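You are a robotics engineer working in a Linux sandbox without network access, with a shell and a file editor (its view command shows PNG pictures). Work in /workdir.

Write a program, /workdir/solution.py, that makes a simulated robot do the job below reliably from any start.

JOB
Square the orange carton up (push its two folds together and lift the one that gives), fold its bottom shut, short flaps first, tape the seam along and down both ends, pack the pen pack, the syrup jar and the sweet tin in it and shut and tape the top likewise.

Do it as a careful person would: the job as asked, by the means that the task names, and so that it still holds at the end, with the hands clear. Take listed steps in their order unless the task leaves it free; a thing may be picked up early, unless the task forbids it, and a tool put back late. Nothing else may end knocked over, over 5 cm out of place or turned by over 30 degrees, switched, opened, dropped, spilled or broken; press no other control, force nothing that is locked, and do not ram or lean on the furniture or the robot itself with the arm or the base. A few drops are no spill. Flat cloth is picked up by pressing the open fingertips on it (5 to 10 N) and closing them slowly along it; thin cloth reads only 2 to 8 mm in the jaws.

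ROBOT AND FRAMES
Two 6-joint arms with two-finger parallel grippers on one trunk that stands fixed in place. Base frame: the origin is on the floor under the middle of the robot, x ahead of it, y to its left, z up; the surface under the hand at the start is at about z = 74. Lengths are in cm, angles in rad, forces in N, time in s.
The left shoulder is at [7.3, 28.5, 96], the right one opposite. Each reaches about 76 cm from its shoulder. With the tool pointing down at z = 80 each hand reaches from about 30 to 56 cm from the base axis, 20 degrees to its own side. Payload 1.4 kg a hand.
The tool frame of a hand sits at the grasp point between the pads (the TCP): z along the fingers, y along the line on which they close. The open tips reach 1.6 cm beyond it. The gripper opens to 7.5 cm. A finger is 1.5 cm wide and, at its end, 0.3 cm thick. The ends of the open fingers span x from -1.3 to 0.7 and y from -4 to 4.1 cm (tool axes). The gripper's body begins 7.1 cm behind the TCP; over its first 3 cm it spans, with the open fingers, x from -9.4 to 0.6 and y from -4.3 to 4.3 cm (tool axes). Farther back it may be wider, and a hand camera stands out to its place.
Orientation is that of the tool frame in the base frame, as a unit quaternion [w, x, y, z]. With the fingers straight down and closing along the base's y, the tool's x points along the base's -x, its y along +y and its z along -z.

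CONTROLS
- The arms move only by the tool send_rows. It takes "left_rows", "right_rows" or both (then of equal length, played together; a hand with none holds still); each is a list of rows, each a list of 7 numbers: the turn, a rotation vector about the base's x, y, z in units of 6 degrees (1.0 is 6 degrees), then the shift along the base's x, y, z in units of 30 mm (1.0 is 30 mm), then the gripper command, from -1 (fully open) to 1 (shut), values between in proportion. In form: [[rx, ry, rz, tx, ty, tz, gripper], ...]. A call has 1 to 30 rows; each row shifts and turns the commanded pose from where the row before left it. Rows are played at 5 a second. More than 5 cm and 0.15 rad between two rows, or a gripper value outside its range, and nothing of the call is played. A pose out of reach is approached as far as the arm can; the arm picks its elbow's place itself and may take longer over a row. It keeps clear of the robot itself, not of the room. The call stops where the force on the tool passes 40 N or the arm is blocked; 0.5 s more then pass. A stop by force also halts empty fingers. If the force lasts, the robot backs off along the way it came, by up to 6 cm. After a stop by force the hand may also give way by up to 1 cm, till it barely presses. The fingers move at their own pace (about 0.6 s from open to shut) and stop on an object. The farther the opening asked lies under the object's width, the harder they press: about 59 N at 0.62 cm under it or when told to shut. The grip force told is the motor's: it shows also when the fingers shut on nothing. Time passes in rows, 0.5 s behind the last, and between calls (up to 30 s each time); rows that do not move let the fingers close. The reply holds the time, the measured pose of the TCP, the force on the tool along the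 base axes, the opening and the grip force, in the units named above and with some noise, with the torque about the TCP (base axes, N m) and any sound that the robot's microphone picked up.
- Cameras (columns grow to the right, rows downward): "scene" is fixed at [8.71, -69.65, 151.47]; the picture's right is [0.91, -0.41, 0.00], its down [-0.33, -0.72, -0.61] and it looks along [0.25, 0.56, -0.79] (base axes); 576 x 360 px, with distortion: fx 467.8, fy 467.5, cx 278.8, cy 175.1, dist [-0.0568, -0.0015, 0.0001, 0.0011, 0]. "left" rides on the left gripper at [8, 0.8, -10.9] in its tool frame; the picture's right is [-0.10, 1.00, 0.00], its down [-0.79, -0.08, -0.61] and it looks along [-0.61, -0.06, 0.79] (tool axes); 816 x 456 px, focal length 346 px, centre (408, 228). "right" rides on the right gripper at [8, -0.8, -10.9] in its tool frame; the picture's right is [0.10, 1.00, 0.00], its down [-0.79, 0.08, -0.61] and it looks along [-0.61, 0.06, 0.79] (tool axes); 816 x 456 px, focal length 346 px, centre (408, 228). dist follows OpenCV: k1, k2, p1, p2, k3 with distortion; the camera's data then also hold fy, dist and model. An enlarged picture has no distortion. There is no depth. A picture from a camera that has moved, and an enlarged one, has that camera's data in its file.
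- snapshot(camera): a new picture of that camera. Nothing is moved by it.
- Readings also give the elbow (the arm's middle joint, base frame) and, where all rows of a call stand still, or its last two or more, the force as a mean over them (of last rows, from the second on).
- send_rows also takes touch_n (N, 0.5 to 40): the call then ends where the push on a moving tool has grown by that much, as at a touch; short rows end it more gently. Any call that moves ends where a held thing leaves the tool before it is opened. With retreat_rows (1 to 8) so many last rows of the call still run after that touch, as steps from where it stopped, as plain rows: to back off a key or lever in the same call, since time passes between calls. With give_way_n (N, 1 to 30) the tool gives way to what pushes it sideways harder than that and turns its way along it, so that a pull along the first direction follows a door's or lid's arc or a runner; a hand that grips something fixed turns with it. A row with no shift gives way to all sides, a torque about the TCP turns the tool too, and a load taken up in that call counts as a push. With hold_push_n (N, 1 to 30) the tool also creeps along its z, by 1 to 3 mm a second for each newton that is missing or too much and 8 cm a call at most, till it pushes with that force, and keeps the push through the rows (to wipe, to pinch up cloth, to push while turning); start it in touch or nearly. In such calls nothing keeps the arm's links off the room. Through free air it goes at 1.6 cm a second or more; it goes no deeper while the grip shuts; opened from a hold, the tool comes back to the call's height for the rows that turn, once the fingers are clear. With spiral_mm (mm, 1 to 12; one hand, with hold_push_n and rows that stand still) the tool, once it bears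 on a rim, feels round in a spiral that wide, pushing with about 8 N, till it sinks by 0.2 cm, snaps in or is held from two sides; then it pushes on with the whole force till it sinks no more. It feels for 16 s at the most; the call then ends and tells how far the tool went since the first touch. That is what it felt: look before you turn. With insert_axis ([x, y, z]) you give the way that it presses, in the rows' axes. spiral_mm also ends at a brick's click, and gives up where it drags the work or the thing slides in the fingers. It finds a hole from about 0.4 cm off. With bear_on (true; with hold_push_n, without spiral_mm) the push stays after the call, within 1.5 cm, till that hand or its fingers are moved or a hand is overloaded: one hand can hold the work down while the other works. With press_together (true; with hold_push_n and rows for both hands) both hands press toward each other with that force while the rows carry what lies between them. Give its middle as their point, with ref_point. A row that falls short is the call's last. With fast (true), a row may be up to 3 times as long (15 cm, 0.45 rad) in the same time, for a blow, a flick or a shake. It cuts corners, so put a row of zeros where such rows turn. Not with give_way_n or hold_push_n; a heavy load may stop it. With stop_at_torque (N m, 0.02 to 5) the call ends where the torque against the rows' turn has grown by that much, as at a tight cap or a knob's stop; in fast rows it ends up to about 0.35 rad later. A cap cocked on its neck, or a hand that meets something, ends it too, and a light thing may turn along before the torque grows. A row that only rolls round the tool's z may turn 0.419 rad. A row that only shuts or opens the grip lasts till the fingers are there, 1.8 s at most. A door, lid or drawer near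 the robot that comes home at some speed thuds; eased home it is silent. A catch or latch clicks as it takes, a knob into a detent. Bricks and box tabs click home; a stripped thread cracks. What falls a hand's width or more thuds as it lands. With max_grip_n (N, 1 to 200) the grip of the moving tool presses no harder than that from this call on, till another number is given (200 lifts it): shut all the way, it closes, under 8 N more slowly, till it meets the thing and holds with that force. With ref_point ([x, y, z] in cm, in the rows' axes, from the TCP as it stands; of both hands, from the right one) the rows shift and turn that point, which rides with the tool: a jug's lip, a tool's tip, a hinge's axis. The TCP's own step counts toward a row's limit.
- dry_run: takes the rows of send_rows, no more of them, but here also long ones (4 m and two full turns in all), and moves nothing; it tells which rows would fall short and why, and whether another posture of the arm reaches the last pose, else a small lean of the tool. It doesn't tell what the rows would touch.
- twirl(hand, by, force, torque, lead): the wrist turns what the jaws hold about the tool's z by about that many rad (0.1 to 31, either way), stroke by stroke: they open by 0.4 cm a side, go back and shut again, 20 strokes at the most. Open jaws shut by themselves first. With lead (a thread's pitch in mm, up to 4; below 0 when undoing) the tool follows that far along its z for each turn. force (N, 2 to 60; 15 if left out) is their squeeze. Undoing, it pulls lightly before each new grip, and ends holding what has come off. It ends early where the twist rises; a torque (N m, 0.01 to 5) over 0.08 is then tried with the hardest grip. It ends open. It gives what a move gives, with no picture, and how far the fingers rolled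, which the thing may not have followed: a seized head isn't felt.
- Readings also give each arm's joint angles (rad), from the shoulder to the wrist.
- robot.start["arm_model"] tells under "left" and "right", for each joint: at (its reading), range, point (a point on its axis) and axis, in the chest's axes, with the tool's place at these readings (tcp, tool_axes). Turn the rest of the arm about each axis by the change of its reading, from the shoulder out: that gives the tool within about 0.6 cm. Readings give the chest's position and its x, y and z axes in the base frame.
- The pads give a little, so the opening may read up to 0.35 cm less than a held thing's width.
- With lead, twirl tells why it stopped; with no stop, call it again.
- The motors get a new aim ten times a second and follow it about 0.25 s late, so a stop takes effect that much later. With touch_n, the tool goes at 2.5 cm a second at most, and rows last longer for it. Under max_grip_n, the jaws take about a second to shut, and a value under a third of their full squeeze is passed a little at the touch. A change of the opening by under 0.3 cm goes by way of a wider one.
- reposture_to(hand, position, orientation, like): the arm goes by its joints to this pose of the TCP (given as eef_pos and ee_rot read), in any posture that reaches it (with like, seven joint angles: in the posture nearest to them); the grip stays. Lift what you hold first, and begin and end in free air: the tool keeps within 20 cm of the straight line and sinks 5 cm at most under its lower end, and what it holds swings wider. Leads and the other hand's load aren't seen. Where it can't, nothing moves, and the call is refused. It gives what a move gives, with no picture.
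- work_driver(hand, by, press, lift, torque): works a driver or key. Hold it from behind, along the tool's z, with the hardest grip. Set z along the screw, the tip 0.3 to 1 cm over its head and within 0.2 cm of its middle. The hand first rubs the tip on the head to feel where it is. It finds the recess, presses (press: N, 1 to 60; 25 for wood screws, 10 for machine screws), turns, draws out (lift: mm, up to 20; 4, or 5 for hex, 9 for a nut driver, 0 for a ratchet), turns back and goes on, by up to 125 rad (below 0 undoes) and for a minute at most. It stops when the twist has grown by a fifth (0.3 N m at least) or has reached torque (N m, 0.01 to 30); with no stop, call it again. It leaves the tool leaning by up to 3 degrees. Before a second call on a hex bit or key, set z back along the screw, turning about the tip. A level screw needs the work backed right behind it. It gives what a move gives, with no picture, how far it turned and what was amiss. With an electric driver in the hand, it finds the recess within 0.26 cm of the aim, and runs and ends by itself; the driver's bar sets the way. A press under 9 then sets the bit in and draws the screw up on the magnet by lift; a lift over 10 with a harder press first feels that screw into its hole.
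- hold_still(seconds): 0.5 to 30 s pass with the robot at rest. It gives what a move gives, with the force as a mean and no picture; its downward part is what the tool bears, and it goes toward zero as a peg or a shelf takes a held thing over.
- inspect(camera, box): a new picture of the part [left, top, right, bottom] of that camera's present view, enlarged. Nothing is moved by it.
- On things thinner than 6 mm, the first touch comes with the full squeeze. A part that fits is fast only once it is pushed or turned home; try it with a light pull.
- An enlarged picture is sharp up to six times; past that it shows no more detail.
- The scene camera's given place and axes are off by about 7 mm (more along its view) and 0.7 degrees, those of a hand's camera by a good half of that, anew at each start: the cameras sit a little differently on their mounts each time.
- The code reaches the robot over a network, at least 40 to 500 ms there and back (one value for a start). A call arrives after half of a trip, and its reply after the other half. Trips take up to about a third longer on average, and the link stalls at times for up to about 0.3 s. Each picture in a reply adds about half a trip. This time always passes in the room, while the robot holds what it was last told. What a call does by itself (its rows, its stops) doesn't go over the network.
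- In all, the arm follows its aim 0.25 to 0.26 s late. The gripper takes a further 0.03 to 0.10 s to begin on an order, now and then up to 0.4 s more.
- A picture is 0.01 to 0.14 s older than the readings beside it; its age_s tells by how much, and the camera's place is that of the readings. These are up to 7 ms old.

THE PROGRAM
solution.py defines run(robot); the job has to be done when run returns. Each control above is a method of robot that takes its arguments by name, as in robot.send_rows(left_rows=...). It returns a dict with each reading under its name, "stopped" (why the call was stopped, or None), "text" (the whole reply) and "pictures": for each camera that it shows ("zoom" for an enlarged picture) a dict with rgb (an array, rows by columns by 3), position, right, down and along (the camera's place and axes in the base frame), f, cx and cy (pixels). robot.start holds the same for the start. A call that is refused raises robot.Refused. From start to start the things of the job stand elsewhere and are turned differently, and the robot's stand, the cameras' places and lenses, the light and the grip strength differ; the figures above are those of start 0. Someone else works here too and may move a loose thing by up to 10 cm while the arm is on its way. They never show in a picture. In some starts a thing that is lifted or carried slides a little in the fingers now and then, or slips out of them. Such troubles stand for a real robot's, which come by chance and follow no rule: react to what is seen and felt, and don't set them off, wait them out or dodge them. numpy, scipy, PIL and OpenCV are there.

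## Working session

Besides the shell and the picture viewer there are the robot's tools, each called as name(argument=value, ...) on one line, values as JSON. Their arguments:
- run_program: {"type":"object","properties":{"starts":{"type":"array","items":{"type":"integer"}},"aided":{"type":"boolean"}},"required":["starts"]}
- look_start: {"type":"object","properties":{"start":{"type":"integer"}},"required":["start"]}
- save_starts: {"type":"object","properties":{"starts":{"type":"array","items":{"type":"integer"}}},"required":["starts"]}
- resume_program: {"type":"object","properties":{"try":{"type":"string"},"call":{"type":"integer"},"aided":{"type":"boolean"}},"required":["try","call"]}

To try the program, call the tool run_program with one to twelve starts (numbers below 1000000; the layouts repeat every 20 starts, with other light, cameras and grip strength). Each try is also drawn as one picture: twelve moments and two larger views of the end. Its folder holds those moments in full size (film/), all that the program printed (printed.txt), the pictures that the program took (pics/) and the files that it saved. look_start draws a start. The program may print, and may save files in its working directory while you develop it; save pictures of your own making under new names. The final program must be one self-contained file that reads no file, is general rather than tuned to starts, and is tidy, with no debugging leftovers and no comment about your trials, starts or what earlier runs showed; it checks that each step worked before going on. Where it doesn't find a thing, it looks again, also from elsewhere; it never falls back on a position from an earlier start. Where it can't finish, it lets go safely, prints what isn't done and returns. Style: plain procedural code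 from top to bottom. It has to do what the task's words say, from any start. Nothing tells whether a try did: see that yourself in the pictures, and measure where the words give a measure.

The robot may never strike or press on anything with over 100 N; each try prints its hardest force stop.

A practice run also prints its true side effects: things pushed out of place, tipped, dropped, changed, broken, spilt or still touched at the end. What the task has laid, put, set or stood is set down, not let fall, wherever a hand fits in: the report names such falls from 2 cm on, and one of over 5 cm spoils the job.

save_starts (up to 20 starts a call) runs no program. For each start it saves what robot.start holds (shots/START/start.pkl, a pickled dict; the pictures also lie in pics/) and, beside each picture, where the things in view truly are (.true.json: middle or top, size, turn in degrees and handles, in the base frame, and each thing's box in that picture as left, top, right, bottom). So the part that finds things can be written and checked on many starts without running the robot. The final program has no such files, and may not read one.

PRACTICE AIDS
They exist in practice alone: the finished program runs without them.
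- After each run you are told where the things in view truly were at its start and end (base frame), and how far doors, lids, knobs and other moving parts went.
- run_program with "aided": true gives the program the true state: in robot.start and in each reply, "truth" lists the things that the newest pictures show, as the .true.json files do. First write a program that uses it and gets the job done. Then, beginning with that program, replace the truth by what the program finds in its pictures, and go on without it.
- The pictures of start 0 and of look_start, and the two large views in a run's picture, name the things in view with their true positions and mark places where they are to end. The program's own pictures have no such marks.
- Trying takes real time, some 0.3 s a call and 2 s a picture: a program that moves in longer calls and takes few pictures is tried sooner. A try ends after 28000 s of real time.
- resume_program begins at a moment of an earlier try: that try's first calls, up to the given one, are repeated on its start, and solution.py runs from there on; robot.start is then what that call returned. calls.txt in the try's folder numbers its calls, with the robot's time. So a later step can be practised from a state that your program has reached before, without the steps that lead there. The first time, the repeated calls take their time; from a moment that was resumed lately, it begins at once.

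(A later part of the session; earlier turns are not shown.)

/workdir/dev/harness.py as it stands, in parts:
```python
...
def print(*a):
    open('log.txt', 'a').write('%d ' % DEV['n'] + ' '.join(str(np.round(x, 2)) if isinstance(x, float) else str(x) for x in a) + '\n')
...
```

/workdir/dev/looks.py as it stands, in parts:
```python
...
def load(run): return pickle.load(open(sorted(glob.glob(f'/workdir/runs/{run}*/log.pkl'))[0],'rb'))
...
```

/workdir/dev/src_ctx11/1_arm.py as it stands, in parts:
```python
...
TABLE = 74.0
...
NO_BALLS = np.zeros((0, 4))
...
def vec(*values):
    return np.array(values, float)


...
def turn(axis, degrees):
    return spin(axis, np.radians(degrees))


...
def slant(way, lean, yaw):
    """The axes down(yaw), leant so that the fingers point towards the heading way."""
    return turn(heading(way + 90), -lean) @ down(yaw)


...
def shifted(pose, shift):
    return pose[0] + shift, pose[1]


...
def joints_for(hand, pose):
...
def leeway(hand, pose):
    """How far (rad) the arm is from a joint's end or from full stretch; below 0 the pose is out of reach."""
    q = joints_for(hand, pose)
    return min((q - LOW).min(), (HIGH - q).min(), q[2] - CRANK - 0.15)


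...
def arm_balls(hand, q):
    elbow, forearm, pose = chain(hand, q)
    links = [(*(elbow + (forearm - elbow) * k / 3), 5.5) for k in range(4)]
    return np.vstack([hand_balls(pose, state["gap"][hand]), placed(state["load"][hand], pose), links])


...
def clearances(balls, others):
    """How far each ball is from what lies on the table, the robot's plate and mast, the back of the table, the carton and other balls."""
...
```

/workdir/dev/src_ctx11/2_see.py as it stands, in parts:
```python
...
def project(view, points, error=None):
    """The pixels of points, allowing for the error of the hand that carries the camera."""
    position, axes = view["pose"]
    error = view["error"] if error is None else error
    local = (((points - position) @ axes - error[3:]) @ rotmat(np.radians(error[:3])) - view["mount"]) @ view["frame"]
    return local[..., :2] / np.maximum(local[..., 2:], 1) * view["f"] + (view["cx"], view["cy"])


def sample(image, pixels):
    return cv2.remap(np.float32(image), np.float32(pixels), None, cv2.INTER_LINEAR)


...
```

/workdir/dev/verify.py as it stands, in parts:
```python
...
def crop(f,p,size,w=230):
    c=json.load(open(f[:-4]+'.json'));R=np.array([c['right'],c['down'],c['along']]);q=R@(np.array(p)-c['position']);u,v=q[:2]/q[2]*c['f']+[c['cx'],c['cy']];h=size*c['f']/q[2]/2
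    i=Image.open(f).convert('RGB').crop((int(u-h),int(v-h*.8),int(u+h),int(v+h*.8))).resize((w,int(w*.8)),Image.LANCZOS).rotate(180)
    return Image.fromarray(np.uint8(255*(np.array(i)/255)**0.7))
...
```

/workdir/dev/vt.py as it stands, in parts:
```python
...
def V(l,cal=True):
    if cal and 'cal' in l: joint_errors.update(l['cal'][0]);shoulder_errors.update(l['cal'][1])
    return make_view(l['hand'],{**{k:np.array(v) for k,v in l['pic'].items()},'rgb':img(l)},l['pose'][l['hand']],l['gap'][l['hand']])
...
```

View /workdir/v/b.png

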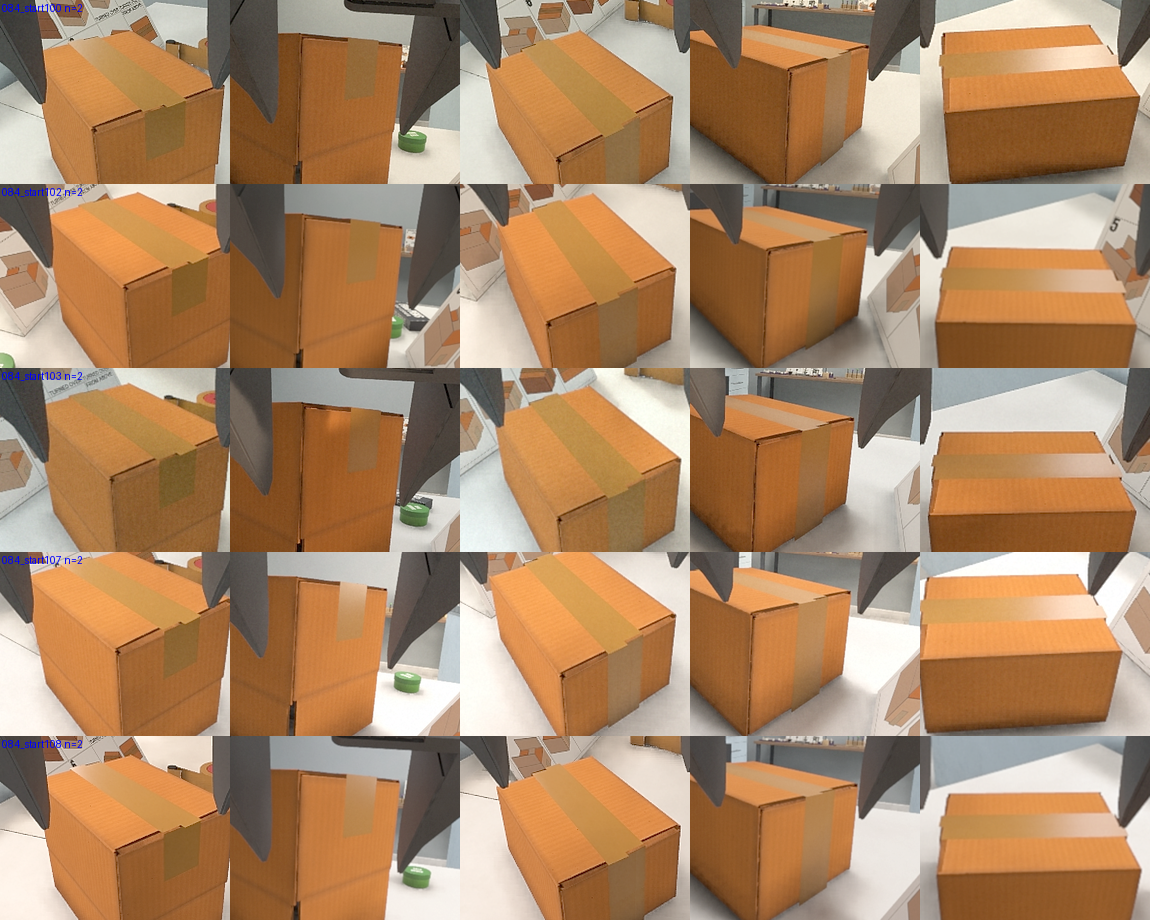

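View /workdir/v/a.png

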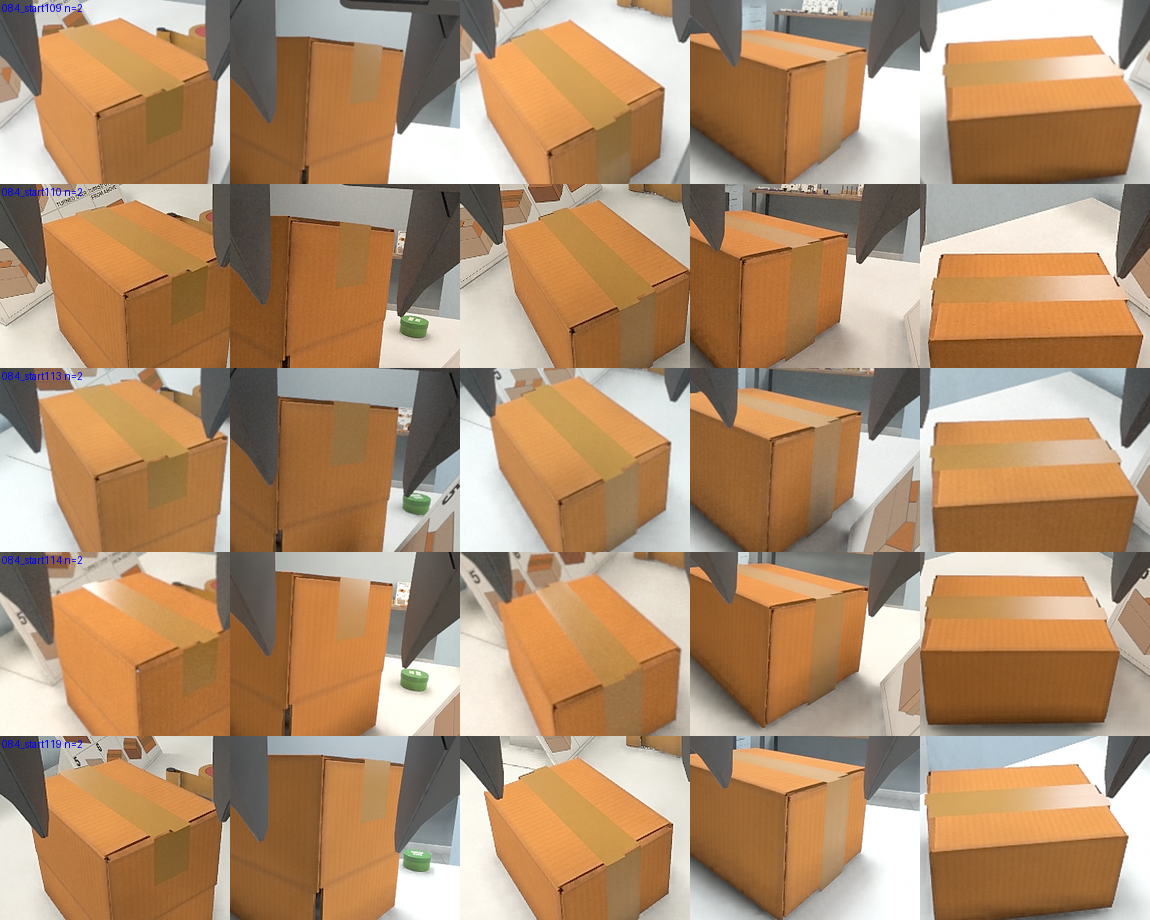

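```bash
cd /workdir && python3 - <<'E'
import glob,json,os,numpy as np
from PIL import Image,ImageDraw
d='runs/084_start100'
fs=sorted(glob.glob(d+'/pics/*.png'),key=lambda f:int(os.path.basename(f).split('_')[0]))[-30:-14]
W=Image.new('RGB',(4*306,4*171))
for k,f in enumerate(fs):
    i=Image.open(f).convert('RGB').resize((306,171),Image.LANCZOS);c=json.load(open(f[:-4]+'.json'));ImageDraw.Draw(i).text((2,2),os.path.basename(f)+str(np.round(c['position'])),fill=(0,255,255));W.paste(i,(k%4*306,k//4*171))
W.save('v/a.png')
E
```

```text
(no output)
```

View /workdir/v/a.png

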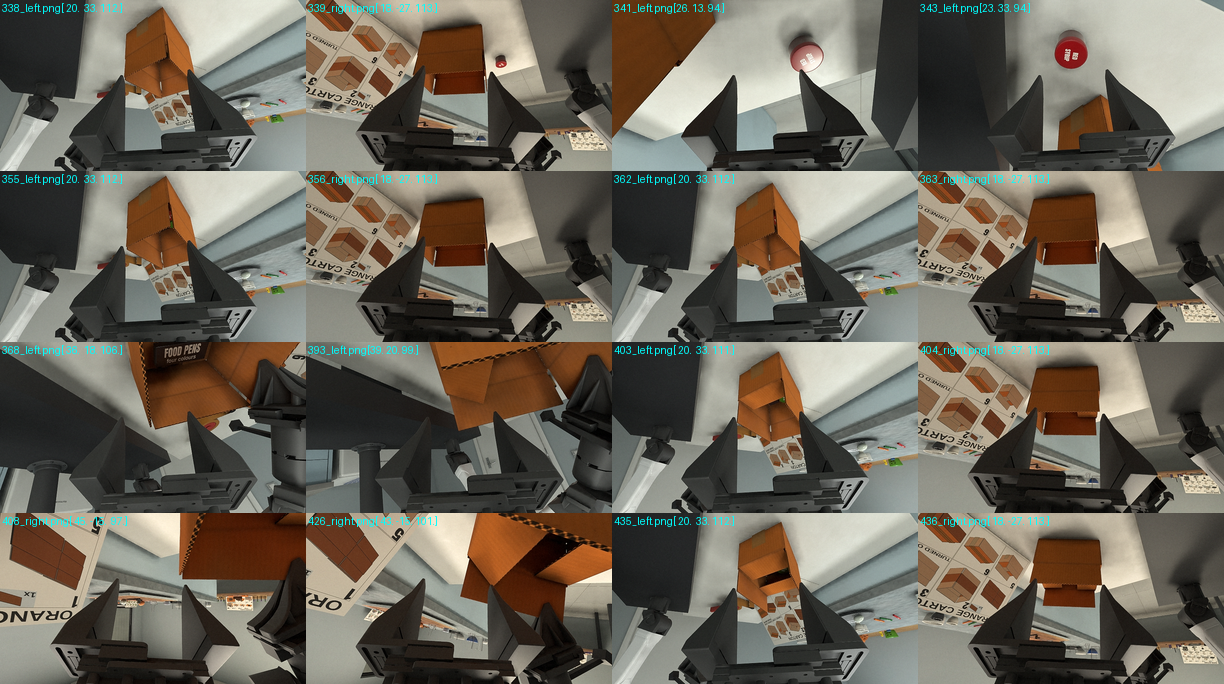

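```bash
cd /workdir && python3 - <<'E'
import glob,pickle,numpy as np,os
n=0
for d in sorted(glob.glob('runs/0[5-8]*')):
    f=d+'/log.pkl'
    if not os.path.exists(f): continue
    try: D=pickle.load(open(f,'rb'));L=D['log']
    except Exception as e: continue
    if len(L)>300:n+=1
    for r in L:
        if isinstance(r,dict) and r.get('stopped') and 'left the tool' in r['stopped']:
            h='left' if '(left' in r['stopped'] else 'right'
            after=''
            if h=='right' and 'looks' in D:
                for k in D['looks']:
                    if k['n']>r['n'] and 'tape gun' in k.get('seen',()):
                        t=k['truth']['tape gun'];after=str((t['centre'],t['yaw'],t.get('tilt')));break
            if 'crease' in r.get('by',[]):continue
            print(d[5:],r.get('n'),int(r['time_s']),h[0],[b for b in r.get('by',[]) if b not in('move','play','attempt','step')][-2:],np.round(r[h+'_eef_pos']),after)
print(n,'long runs')
E
```

```text
055_start15 304 796 r ['lower', 'travel'] [ 39. -48.  89.] 
067_start4 140 249 r ['put_in_place', 'back_off'] [ 25. -25. 101.] 
067_start4 150 262 r ['carry', 'travel'] [ 22. -23.  94.] 
068_start5 26 48 l ['lower', 'travel'] [47.  3. 82.] 
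074_start21 33 60 l ['lower', 'travel'] [53.  7. 83.] 
076_start21 231 458 r ['lower', 'travel'] [ 42. -31. 111.] ([49.0, -31.8, 78.9], 129.0, 90)
076_start48 488 1036 r ['lower', 'travel'] [ 43. -37.  97.] ([37.4, -48.5, 76.7], 177.0, 176)
079_start51 37 58 l ['bring', 'set_down'] [58. 20. 82.] 
081_start21 255 495 r ['tape'] [ 42. -42.  90.] ([49.5, -40.9, 76.9], 124.0, 0)
081_start51 458 883 r ['tape'] [ 41. -45.  90.] ([43.3, -46.7, 76.9], 63.0, 0)
081_start53 295 554 l ['pack', 'travel'] [30. 21. 85.] 
081_start53 317 585 l ['pack', 'travel'] [37. 30. 98.] 
081_start53 814 1524 r ['tape'] [ 46. -32. 104.] ([49.3, -42.4, 78.9], 138.0, 90)
083_start55 323 586 l ['pack'] [30. 20. 85.] 
083_start55 347 619 l ['pack'] [34. 19. 84.] 
083_start57 533 1004 r ['tape'] [ 38. -47.  84.] ([43.2, -42.5, 76.9], 101.0, 0)
083_start57 553 1033 r ['bring', 'travel'] [ 46. -47.  84.] ([44.0, -42.8, 76.9], 100.0, 0)
48 long runs
```

```bash
cd /workdir && cat dev/vt.py dev/full.py dev/ed.py; cat > /tmp/a.py <<'E'
import pickle,cv2,numpy as np
from PIL import Image,ImageDraw
out=[]
for d,n in (('076_start48',488),('076_start21',231),('081_start53',814)):
    D=pickle.load(open(f'runs/{d}/log.pkl','rb'));c=0
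    for k in D['looks']:
        if k['n']>n and k['hand']=='right' and 'tape gun' in k['seen'] and k['kind'] in('find','<dictcomp>') and c<4:
            t=k['truth']['tape gun'];p=k['pic'];rgb=cv2.imdecode(p['rgb'],1)
            q=np.array([p['right'],p['down'],p['along']])@(np.array(t['centre'])-p['position']);u,v=q[:2]/q[2]*p['f']+[p['cx'],p['cy']];h=20*p['f']/q[2]
            out.append(Image.fromarray(rgb).crop((int(u-h),int(v-h),int(u+h),int(v+h))).resize((310,310),Image.LANCZOS).rotate(180));c+=1
            if c==1:print(d,k['n'],t)
W=Image.new('RGB',(4*310,310*((len(out)+3)//4)))
for k,i in enumerate(out):W.paste(i,(k%4*310,k//4*310))
W.save('v/a.png')
E
./py /tmp/a.py
```

```text
import sys,os,time;sys.path.insert(0,'/workdir')
exec(open('/workdir/src/1_arm.py').read())
exec(open('/workdir/src/2_see.py').read())
from looks import *
np.set_printoptions(precision=1,suppress=True,linewidth=200)
def reset(): state.update(sightings=0,error={h:np.zeros(6) for h in HANDS},brightest=dict.fromkeys(HANDS,0))
reset();DEV={}
def V(l,cal=True):
    if cal and 'cal' in l: joint_errors.update(l['cal'][0]);shoulder_errors.update(l['cal'][1])
    return make_view(l['hand'],{**{k:np.array(v) for k,v in l['pic'].items()},'rgb':img(l)},l['pose'][l['hand']],l['gap'][l['hand']])
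def draw(v):
    im=v['rgb'].copy()
    for p,m in zip(*v.get('drawn',((),()))): cv2.circle(im,tuple(np.int32(p.round()).tolist()),2,(0,255,0) if abs(m)<2.5 else (0,0,255),-1)
    return im
def pairs(run):
    L=load(run)['looks'];return [(L[i-1],l) for i,l in enumerate(L) if 'true' in l]
def true_thing(l,name):
    t=l['truth'][name];c=vec(*t['centre'][:2],0)
    return (c+turn(Z,t['yaw'])@vec(-5.5,-2,0),t['yaw']) if name==GUN else (c,t['yaw'] if name=='pen pack' else 0)
RUNS=[]
for d in sorted(glob.glob('/workdir/runs/*/log.pkl')):
    r=d.split('/')[-2]
    if int(r[:3])>=56 and os.path.getsize(d)>1e6: RUNS.append(r)
# all three source files, offline
import sys,glob,numpy as np
np.set_printoptions(precision=1,suppress=True,linewidth=200)
DEV={}
for f in sorted(glob.glob('/workdir/src/*.py')): exec(open(f).read())
state.update(heard="", skew=0, adrift=set(), gap=dict.fromkeys(HANDS, OPEN), load=dict.fromkeys(HANDS, NO_BALLS), error=dict.fromkeys(HANDS, np.zeros(6)), brightest=dict.fromkeys(HANDS, 0), pose=dict(WATCH), roller=GUN_ROLLER, trim=np.zeros(3), offset=(0,0))
carton.update(dict.fromkeys(WALLS, 0), posture="inverted", centre=WORK_PLACE, seam=WORK_SEAM, shear=0)
import json
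def layout(s):
    T={}
    for f in glob.glob(f'/workdir/shots/{s}/pics/*.true.json')+glob.glob(f'/workdir/shots/{s+20}/pics/*.true.json'):
        J=json.load(open(f)); T.update({x['name']:x for x in (J if isinstance(J,list) else J['things'])})
    return T
class F:
    def __init__(s,p): s.p='/workdir/'+p; s.s=open(s.p).read()
    def rep(s,a,b):
        assert s.s.count(a)==1,(s.s.count(a),a); s.s=s.s.replace(a,b); s.w()
    def cut(s,a,b,new):
        i=s.s.index(a);j=s.s.index(b,i) if b else len(s.s);s.s=s.s[:i]+new+s.s[j:]; s.w()
    def w(s): open(s.p,'w').write(s.s)
arm,see,job,truth,harness=F('src/1_arm.py'),F('src/2_see.py'),F('src/3_job.py'),F('dev/truth.py'),F('dev/harness.py')
076_start48 495 {'name': 'red tape gun', 'centre': [37.4, -48.5, 76.7], 'size': [30.7, 12.5, 5.8], 'yaw': 177.0, 'tilt': 176, 'foot_top_z': [72.7, 80.8], 'handles': [[46.6, -50.7, 76.1]]}
076_start21 238 {'name': 'red tape gun', 'centre': [49.0, -31.8, 78.9], 'size': [30.7, 12.5, 5.8], 'yaw': 129.0, 'tilt': 90, 'foot_top_z': [67.6, 90.3], 'handles': [[54.8, -39.1, 77.2]]}
081_start53 827 {'name': 'red tape gun', 'centre': [49.3, -42.4, 78.9], 'size': [30.7, 12.5, 5.8], 'yaw': 138.0, 'tilt': 90, 'foot_top_z': [67.6, 90.3], 'handles': [[56.2, -48.7, 77.2]]}
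```

View /workdir/v/a.png

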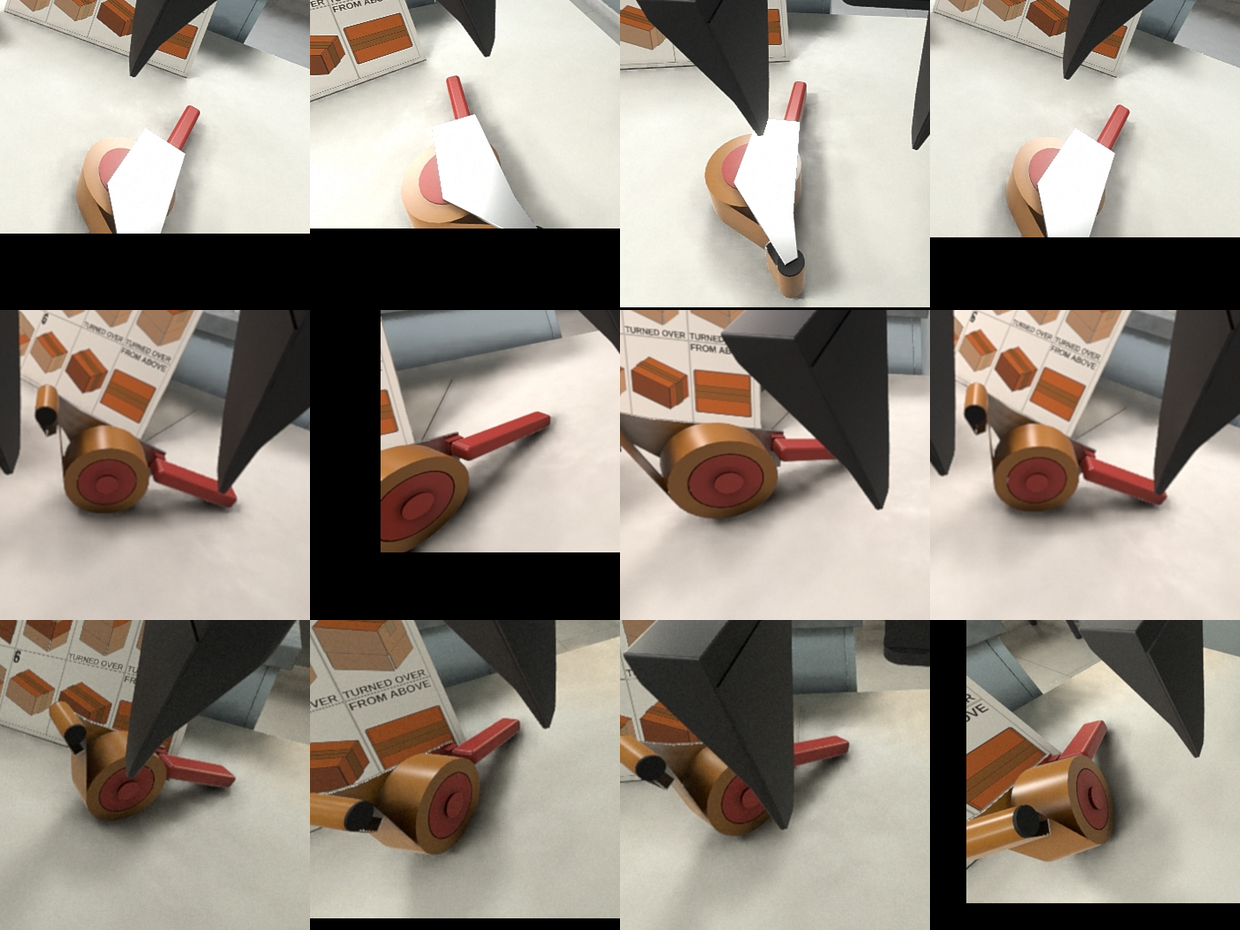

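```bash
cd /workdir && cat > /tmp/a.py <<'E'
from vt import *
L=load('076_start48')['looks'];out=[]
for l in L[:12]: V(l)
for l in L:
    if l['n']>488 and l['hand']=='right' and 'tape gun' in l['seen'] and l['kind'] in('find','<dictcomp>') and len(out)<3:
        v=V(l);t=l['truth']['tape gun'];G=turn(Z,177)@turn(Y,-4)@turn(X,180);o=vec(46.6,-50.7,76.1)+G@X*3.8
        x,y=np.meshgrid(np.arange(-15,25,.04),np.arange(-8,10,.04));P=o+np.dstack([x,y,x*0-2.6])@G.T
        im=np.uint8(sample(v['rgb'],project(v,P)));r=np.uint8(sample(v['red'],project(v,P))*255);im[...,2]=np.maximum(im[...,2],r)
        im[::50]=im[::50]*.6;im[:,25::50]=im[:,25::50]*.6;im[200]=0;im[:,375]=0
        out.append(im[:,:900])
from PIL import Image
Image.fromarray(np.vstack(out)).resize((600,900)).save('v/a.png')
E
./py /tmp/a.py
```

```text
(no output)
```

View /workdir/v/a.png

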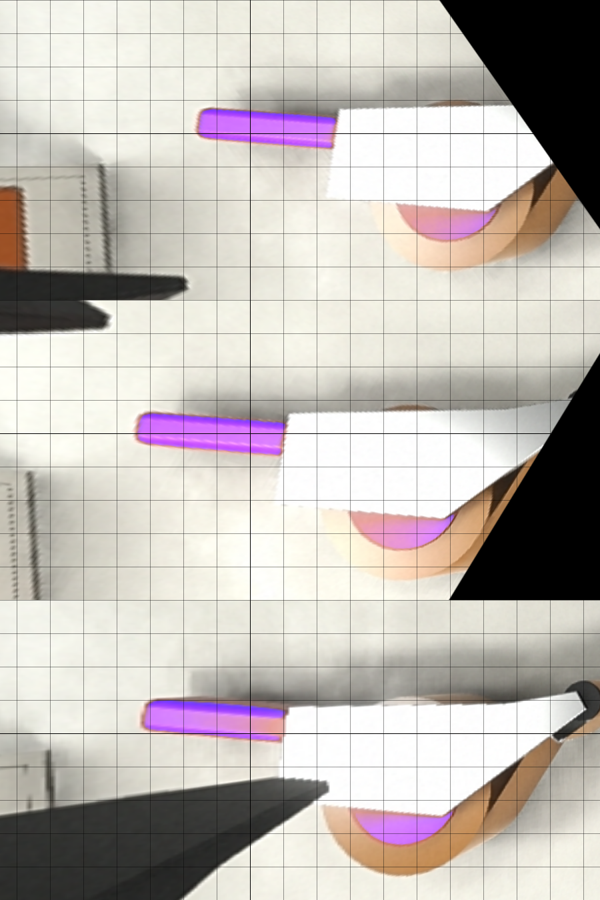

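```bash
cd /workdir && cat > /tmp/a.py <<'E'
from full import *
LIES=[(np.eye(3),2.9),(turn(Y,-21)@turn(X,-90),4.6),(turn(Y,-4)@turn(X,180),2.4)]
for lie,short in((1,25),(2,10)):
  for flip in (0,180):
    res=[]
    for x,y,yaw in itertools.product((32,38,44),(-35,-45,-55),range(-180,180,15)):
        row=[]
        for lean in (-35,-21,0,21,35):
            g=LIES[lie][0].T@slant(flip,lean,flip)
            G=turn(Z,yaw)@LIES[lie-1][0]@turn(X,-short);pose=(vec(x,y,TABLE+5),G@g)
            lw=min(leeway('right',pose),leeway('right',shifted(pose,Z*6)))
            b=arm_balls('right',joints_for('right',pose));c=clearances(b,NO_BALLS).min(axis=1)
            row.append(min(lw*6,c[0]+4,c[1]-2,c[3],c[4]-2))
        res.append((np.minimum(row,1).clip(-2).sum(),x,y,yaw,np.array(row)))
    res.sort(key=lambda r:-r[0]);print(lie,flip)
    for r in res[:7]:print('  ',r[1:])
E
./py /tmp/a.py
```

```text
1 0
   (44, -55, -150, array([-0.6, -0.1,  0.4,  0.4,  0.4]))
   (44, -55, -105, array([-0.6, -0.1,  0.4,  0.4,  0.4]))
   (44, -55, -135, array([-0.6, -0.1,  0.4,  0.4,  0.4]))
   (44, -55, -120, array([-0.6, -0.1,  0.4,  0.4,  0.4]))
   (44, -45, -90, array([-0.6, -0.1,  0.4,  0.4,  0.4]))
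   (44, -35, -75, array([-0.6, -0.1,  0.4,  0.4,  0.3]))
   (44, -45, -105, array([-0.6, -0.1,  0.4,  0.3,  0.3]))
1 180
   (44, -55, -135, array([0.4, 0.4, 0.4, 0.5, 0.5]))
   (44, -55, -150, array([0.4, 0.4, 0.4, 0.5, 0.3]))
   (44, -45, -120, array([0.4, 0.4, 0.2, 0.1, 0.5]))
   (44, -55, -180, array([ 0.4,  0.4,  0.4,  0.5, -0.4]))
   (44, -55, -165, array([ 0.4,  0.4,  0.4,  0.5, -0.5]))
   (44, -55, -120, array([ 0.4,  0.4,  0.4,  0.5, -0.8]))
   (44, -45, -180, array([ 0.4,  0.4,  0.4,  0.5, -1. ]))
2 0
   (44, -55, -165, array([ 0.4,  0.3,  0.2, -0.4, -6.2]))
   (44, -55, -90, array([ 0.4,  0.5,  0.2, -1.8, -3.2]))
   (44, -35, -60, array([ 0.4,  0.5,  0.2, -3.3, -5. ]))
   (44, -45, -75, array([ 0.4,  0.5,  0.2, -2.7, -4.3]))
   (44, -55, -180, array([ 0.4,  0.5,  0.2, -2.4, -7. ]))
   (38, -55, -90, array([ 0.4,  0.5,  0.2, -2.7, -4.3]))
   (32, -55, -90, array([ 0.4,  0.5,  0.2, -3.4, -5.4]))
2 180
   (38, -55, -180, array([-7.5, -2.3, -0.9, -0.2,  0.1]))
   (44, -35, -150, array([-7.4, -2.3, -0.9, -0.2,  0.1]))
   (44, -55, -180, array([-8.4, -5.6, -0.9, -0.2,  0.1]))
   (44, -55, -165, array([-9.3, -2.3, -0.9, -0.2,  0.1]))
   (44, -55, -150, array([-5. , -2.3, -0.9, -0.2,  0.1]))
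   (32, -55, 150, array([-7.1, -5.6, -0.9, -0.2,  0.1]))
   (44, -45, -165, array([-7.5, -2.5, -0.9, -0.2,  0.1]))
```

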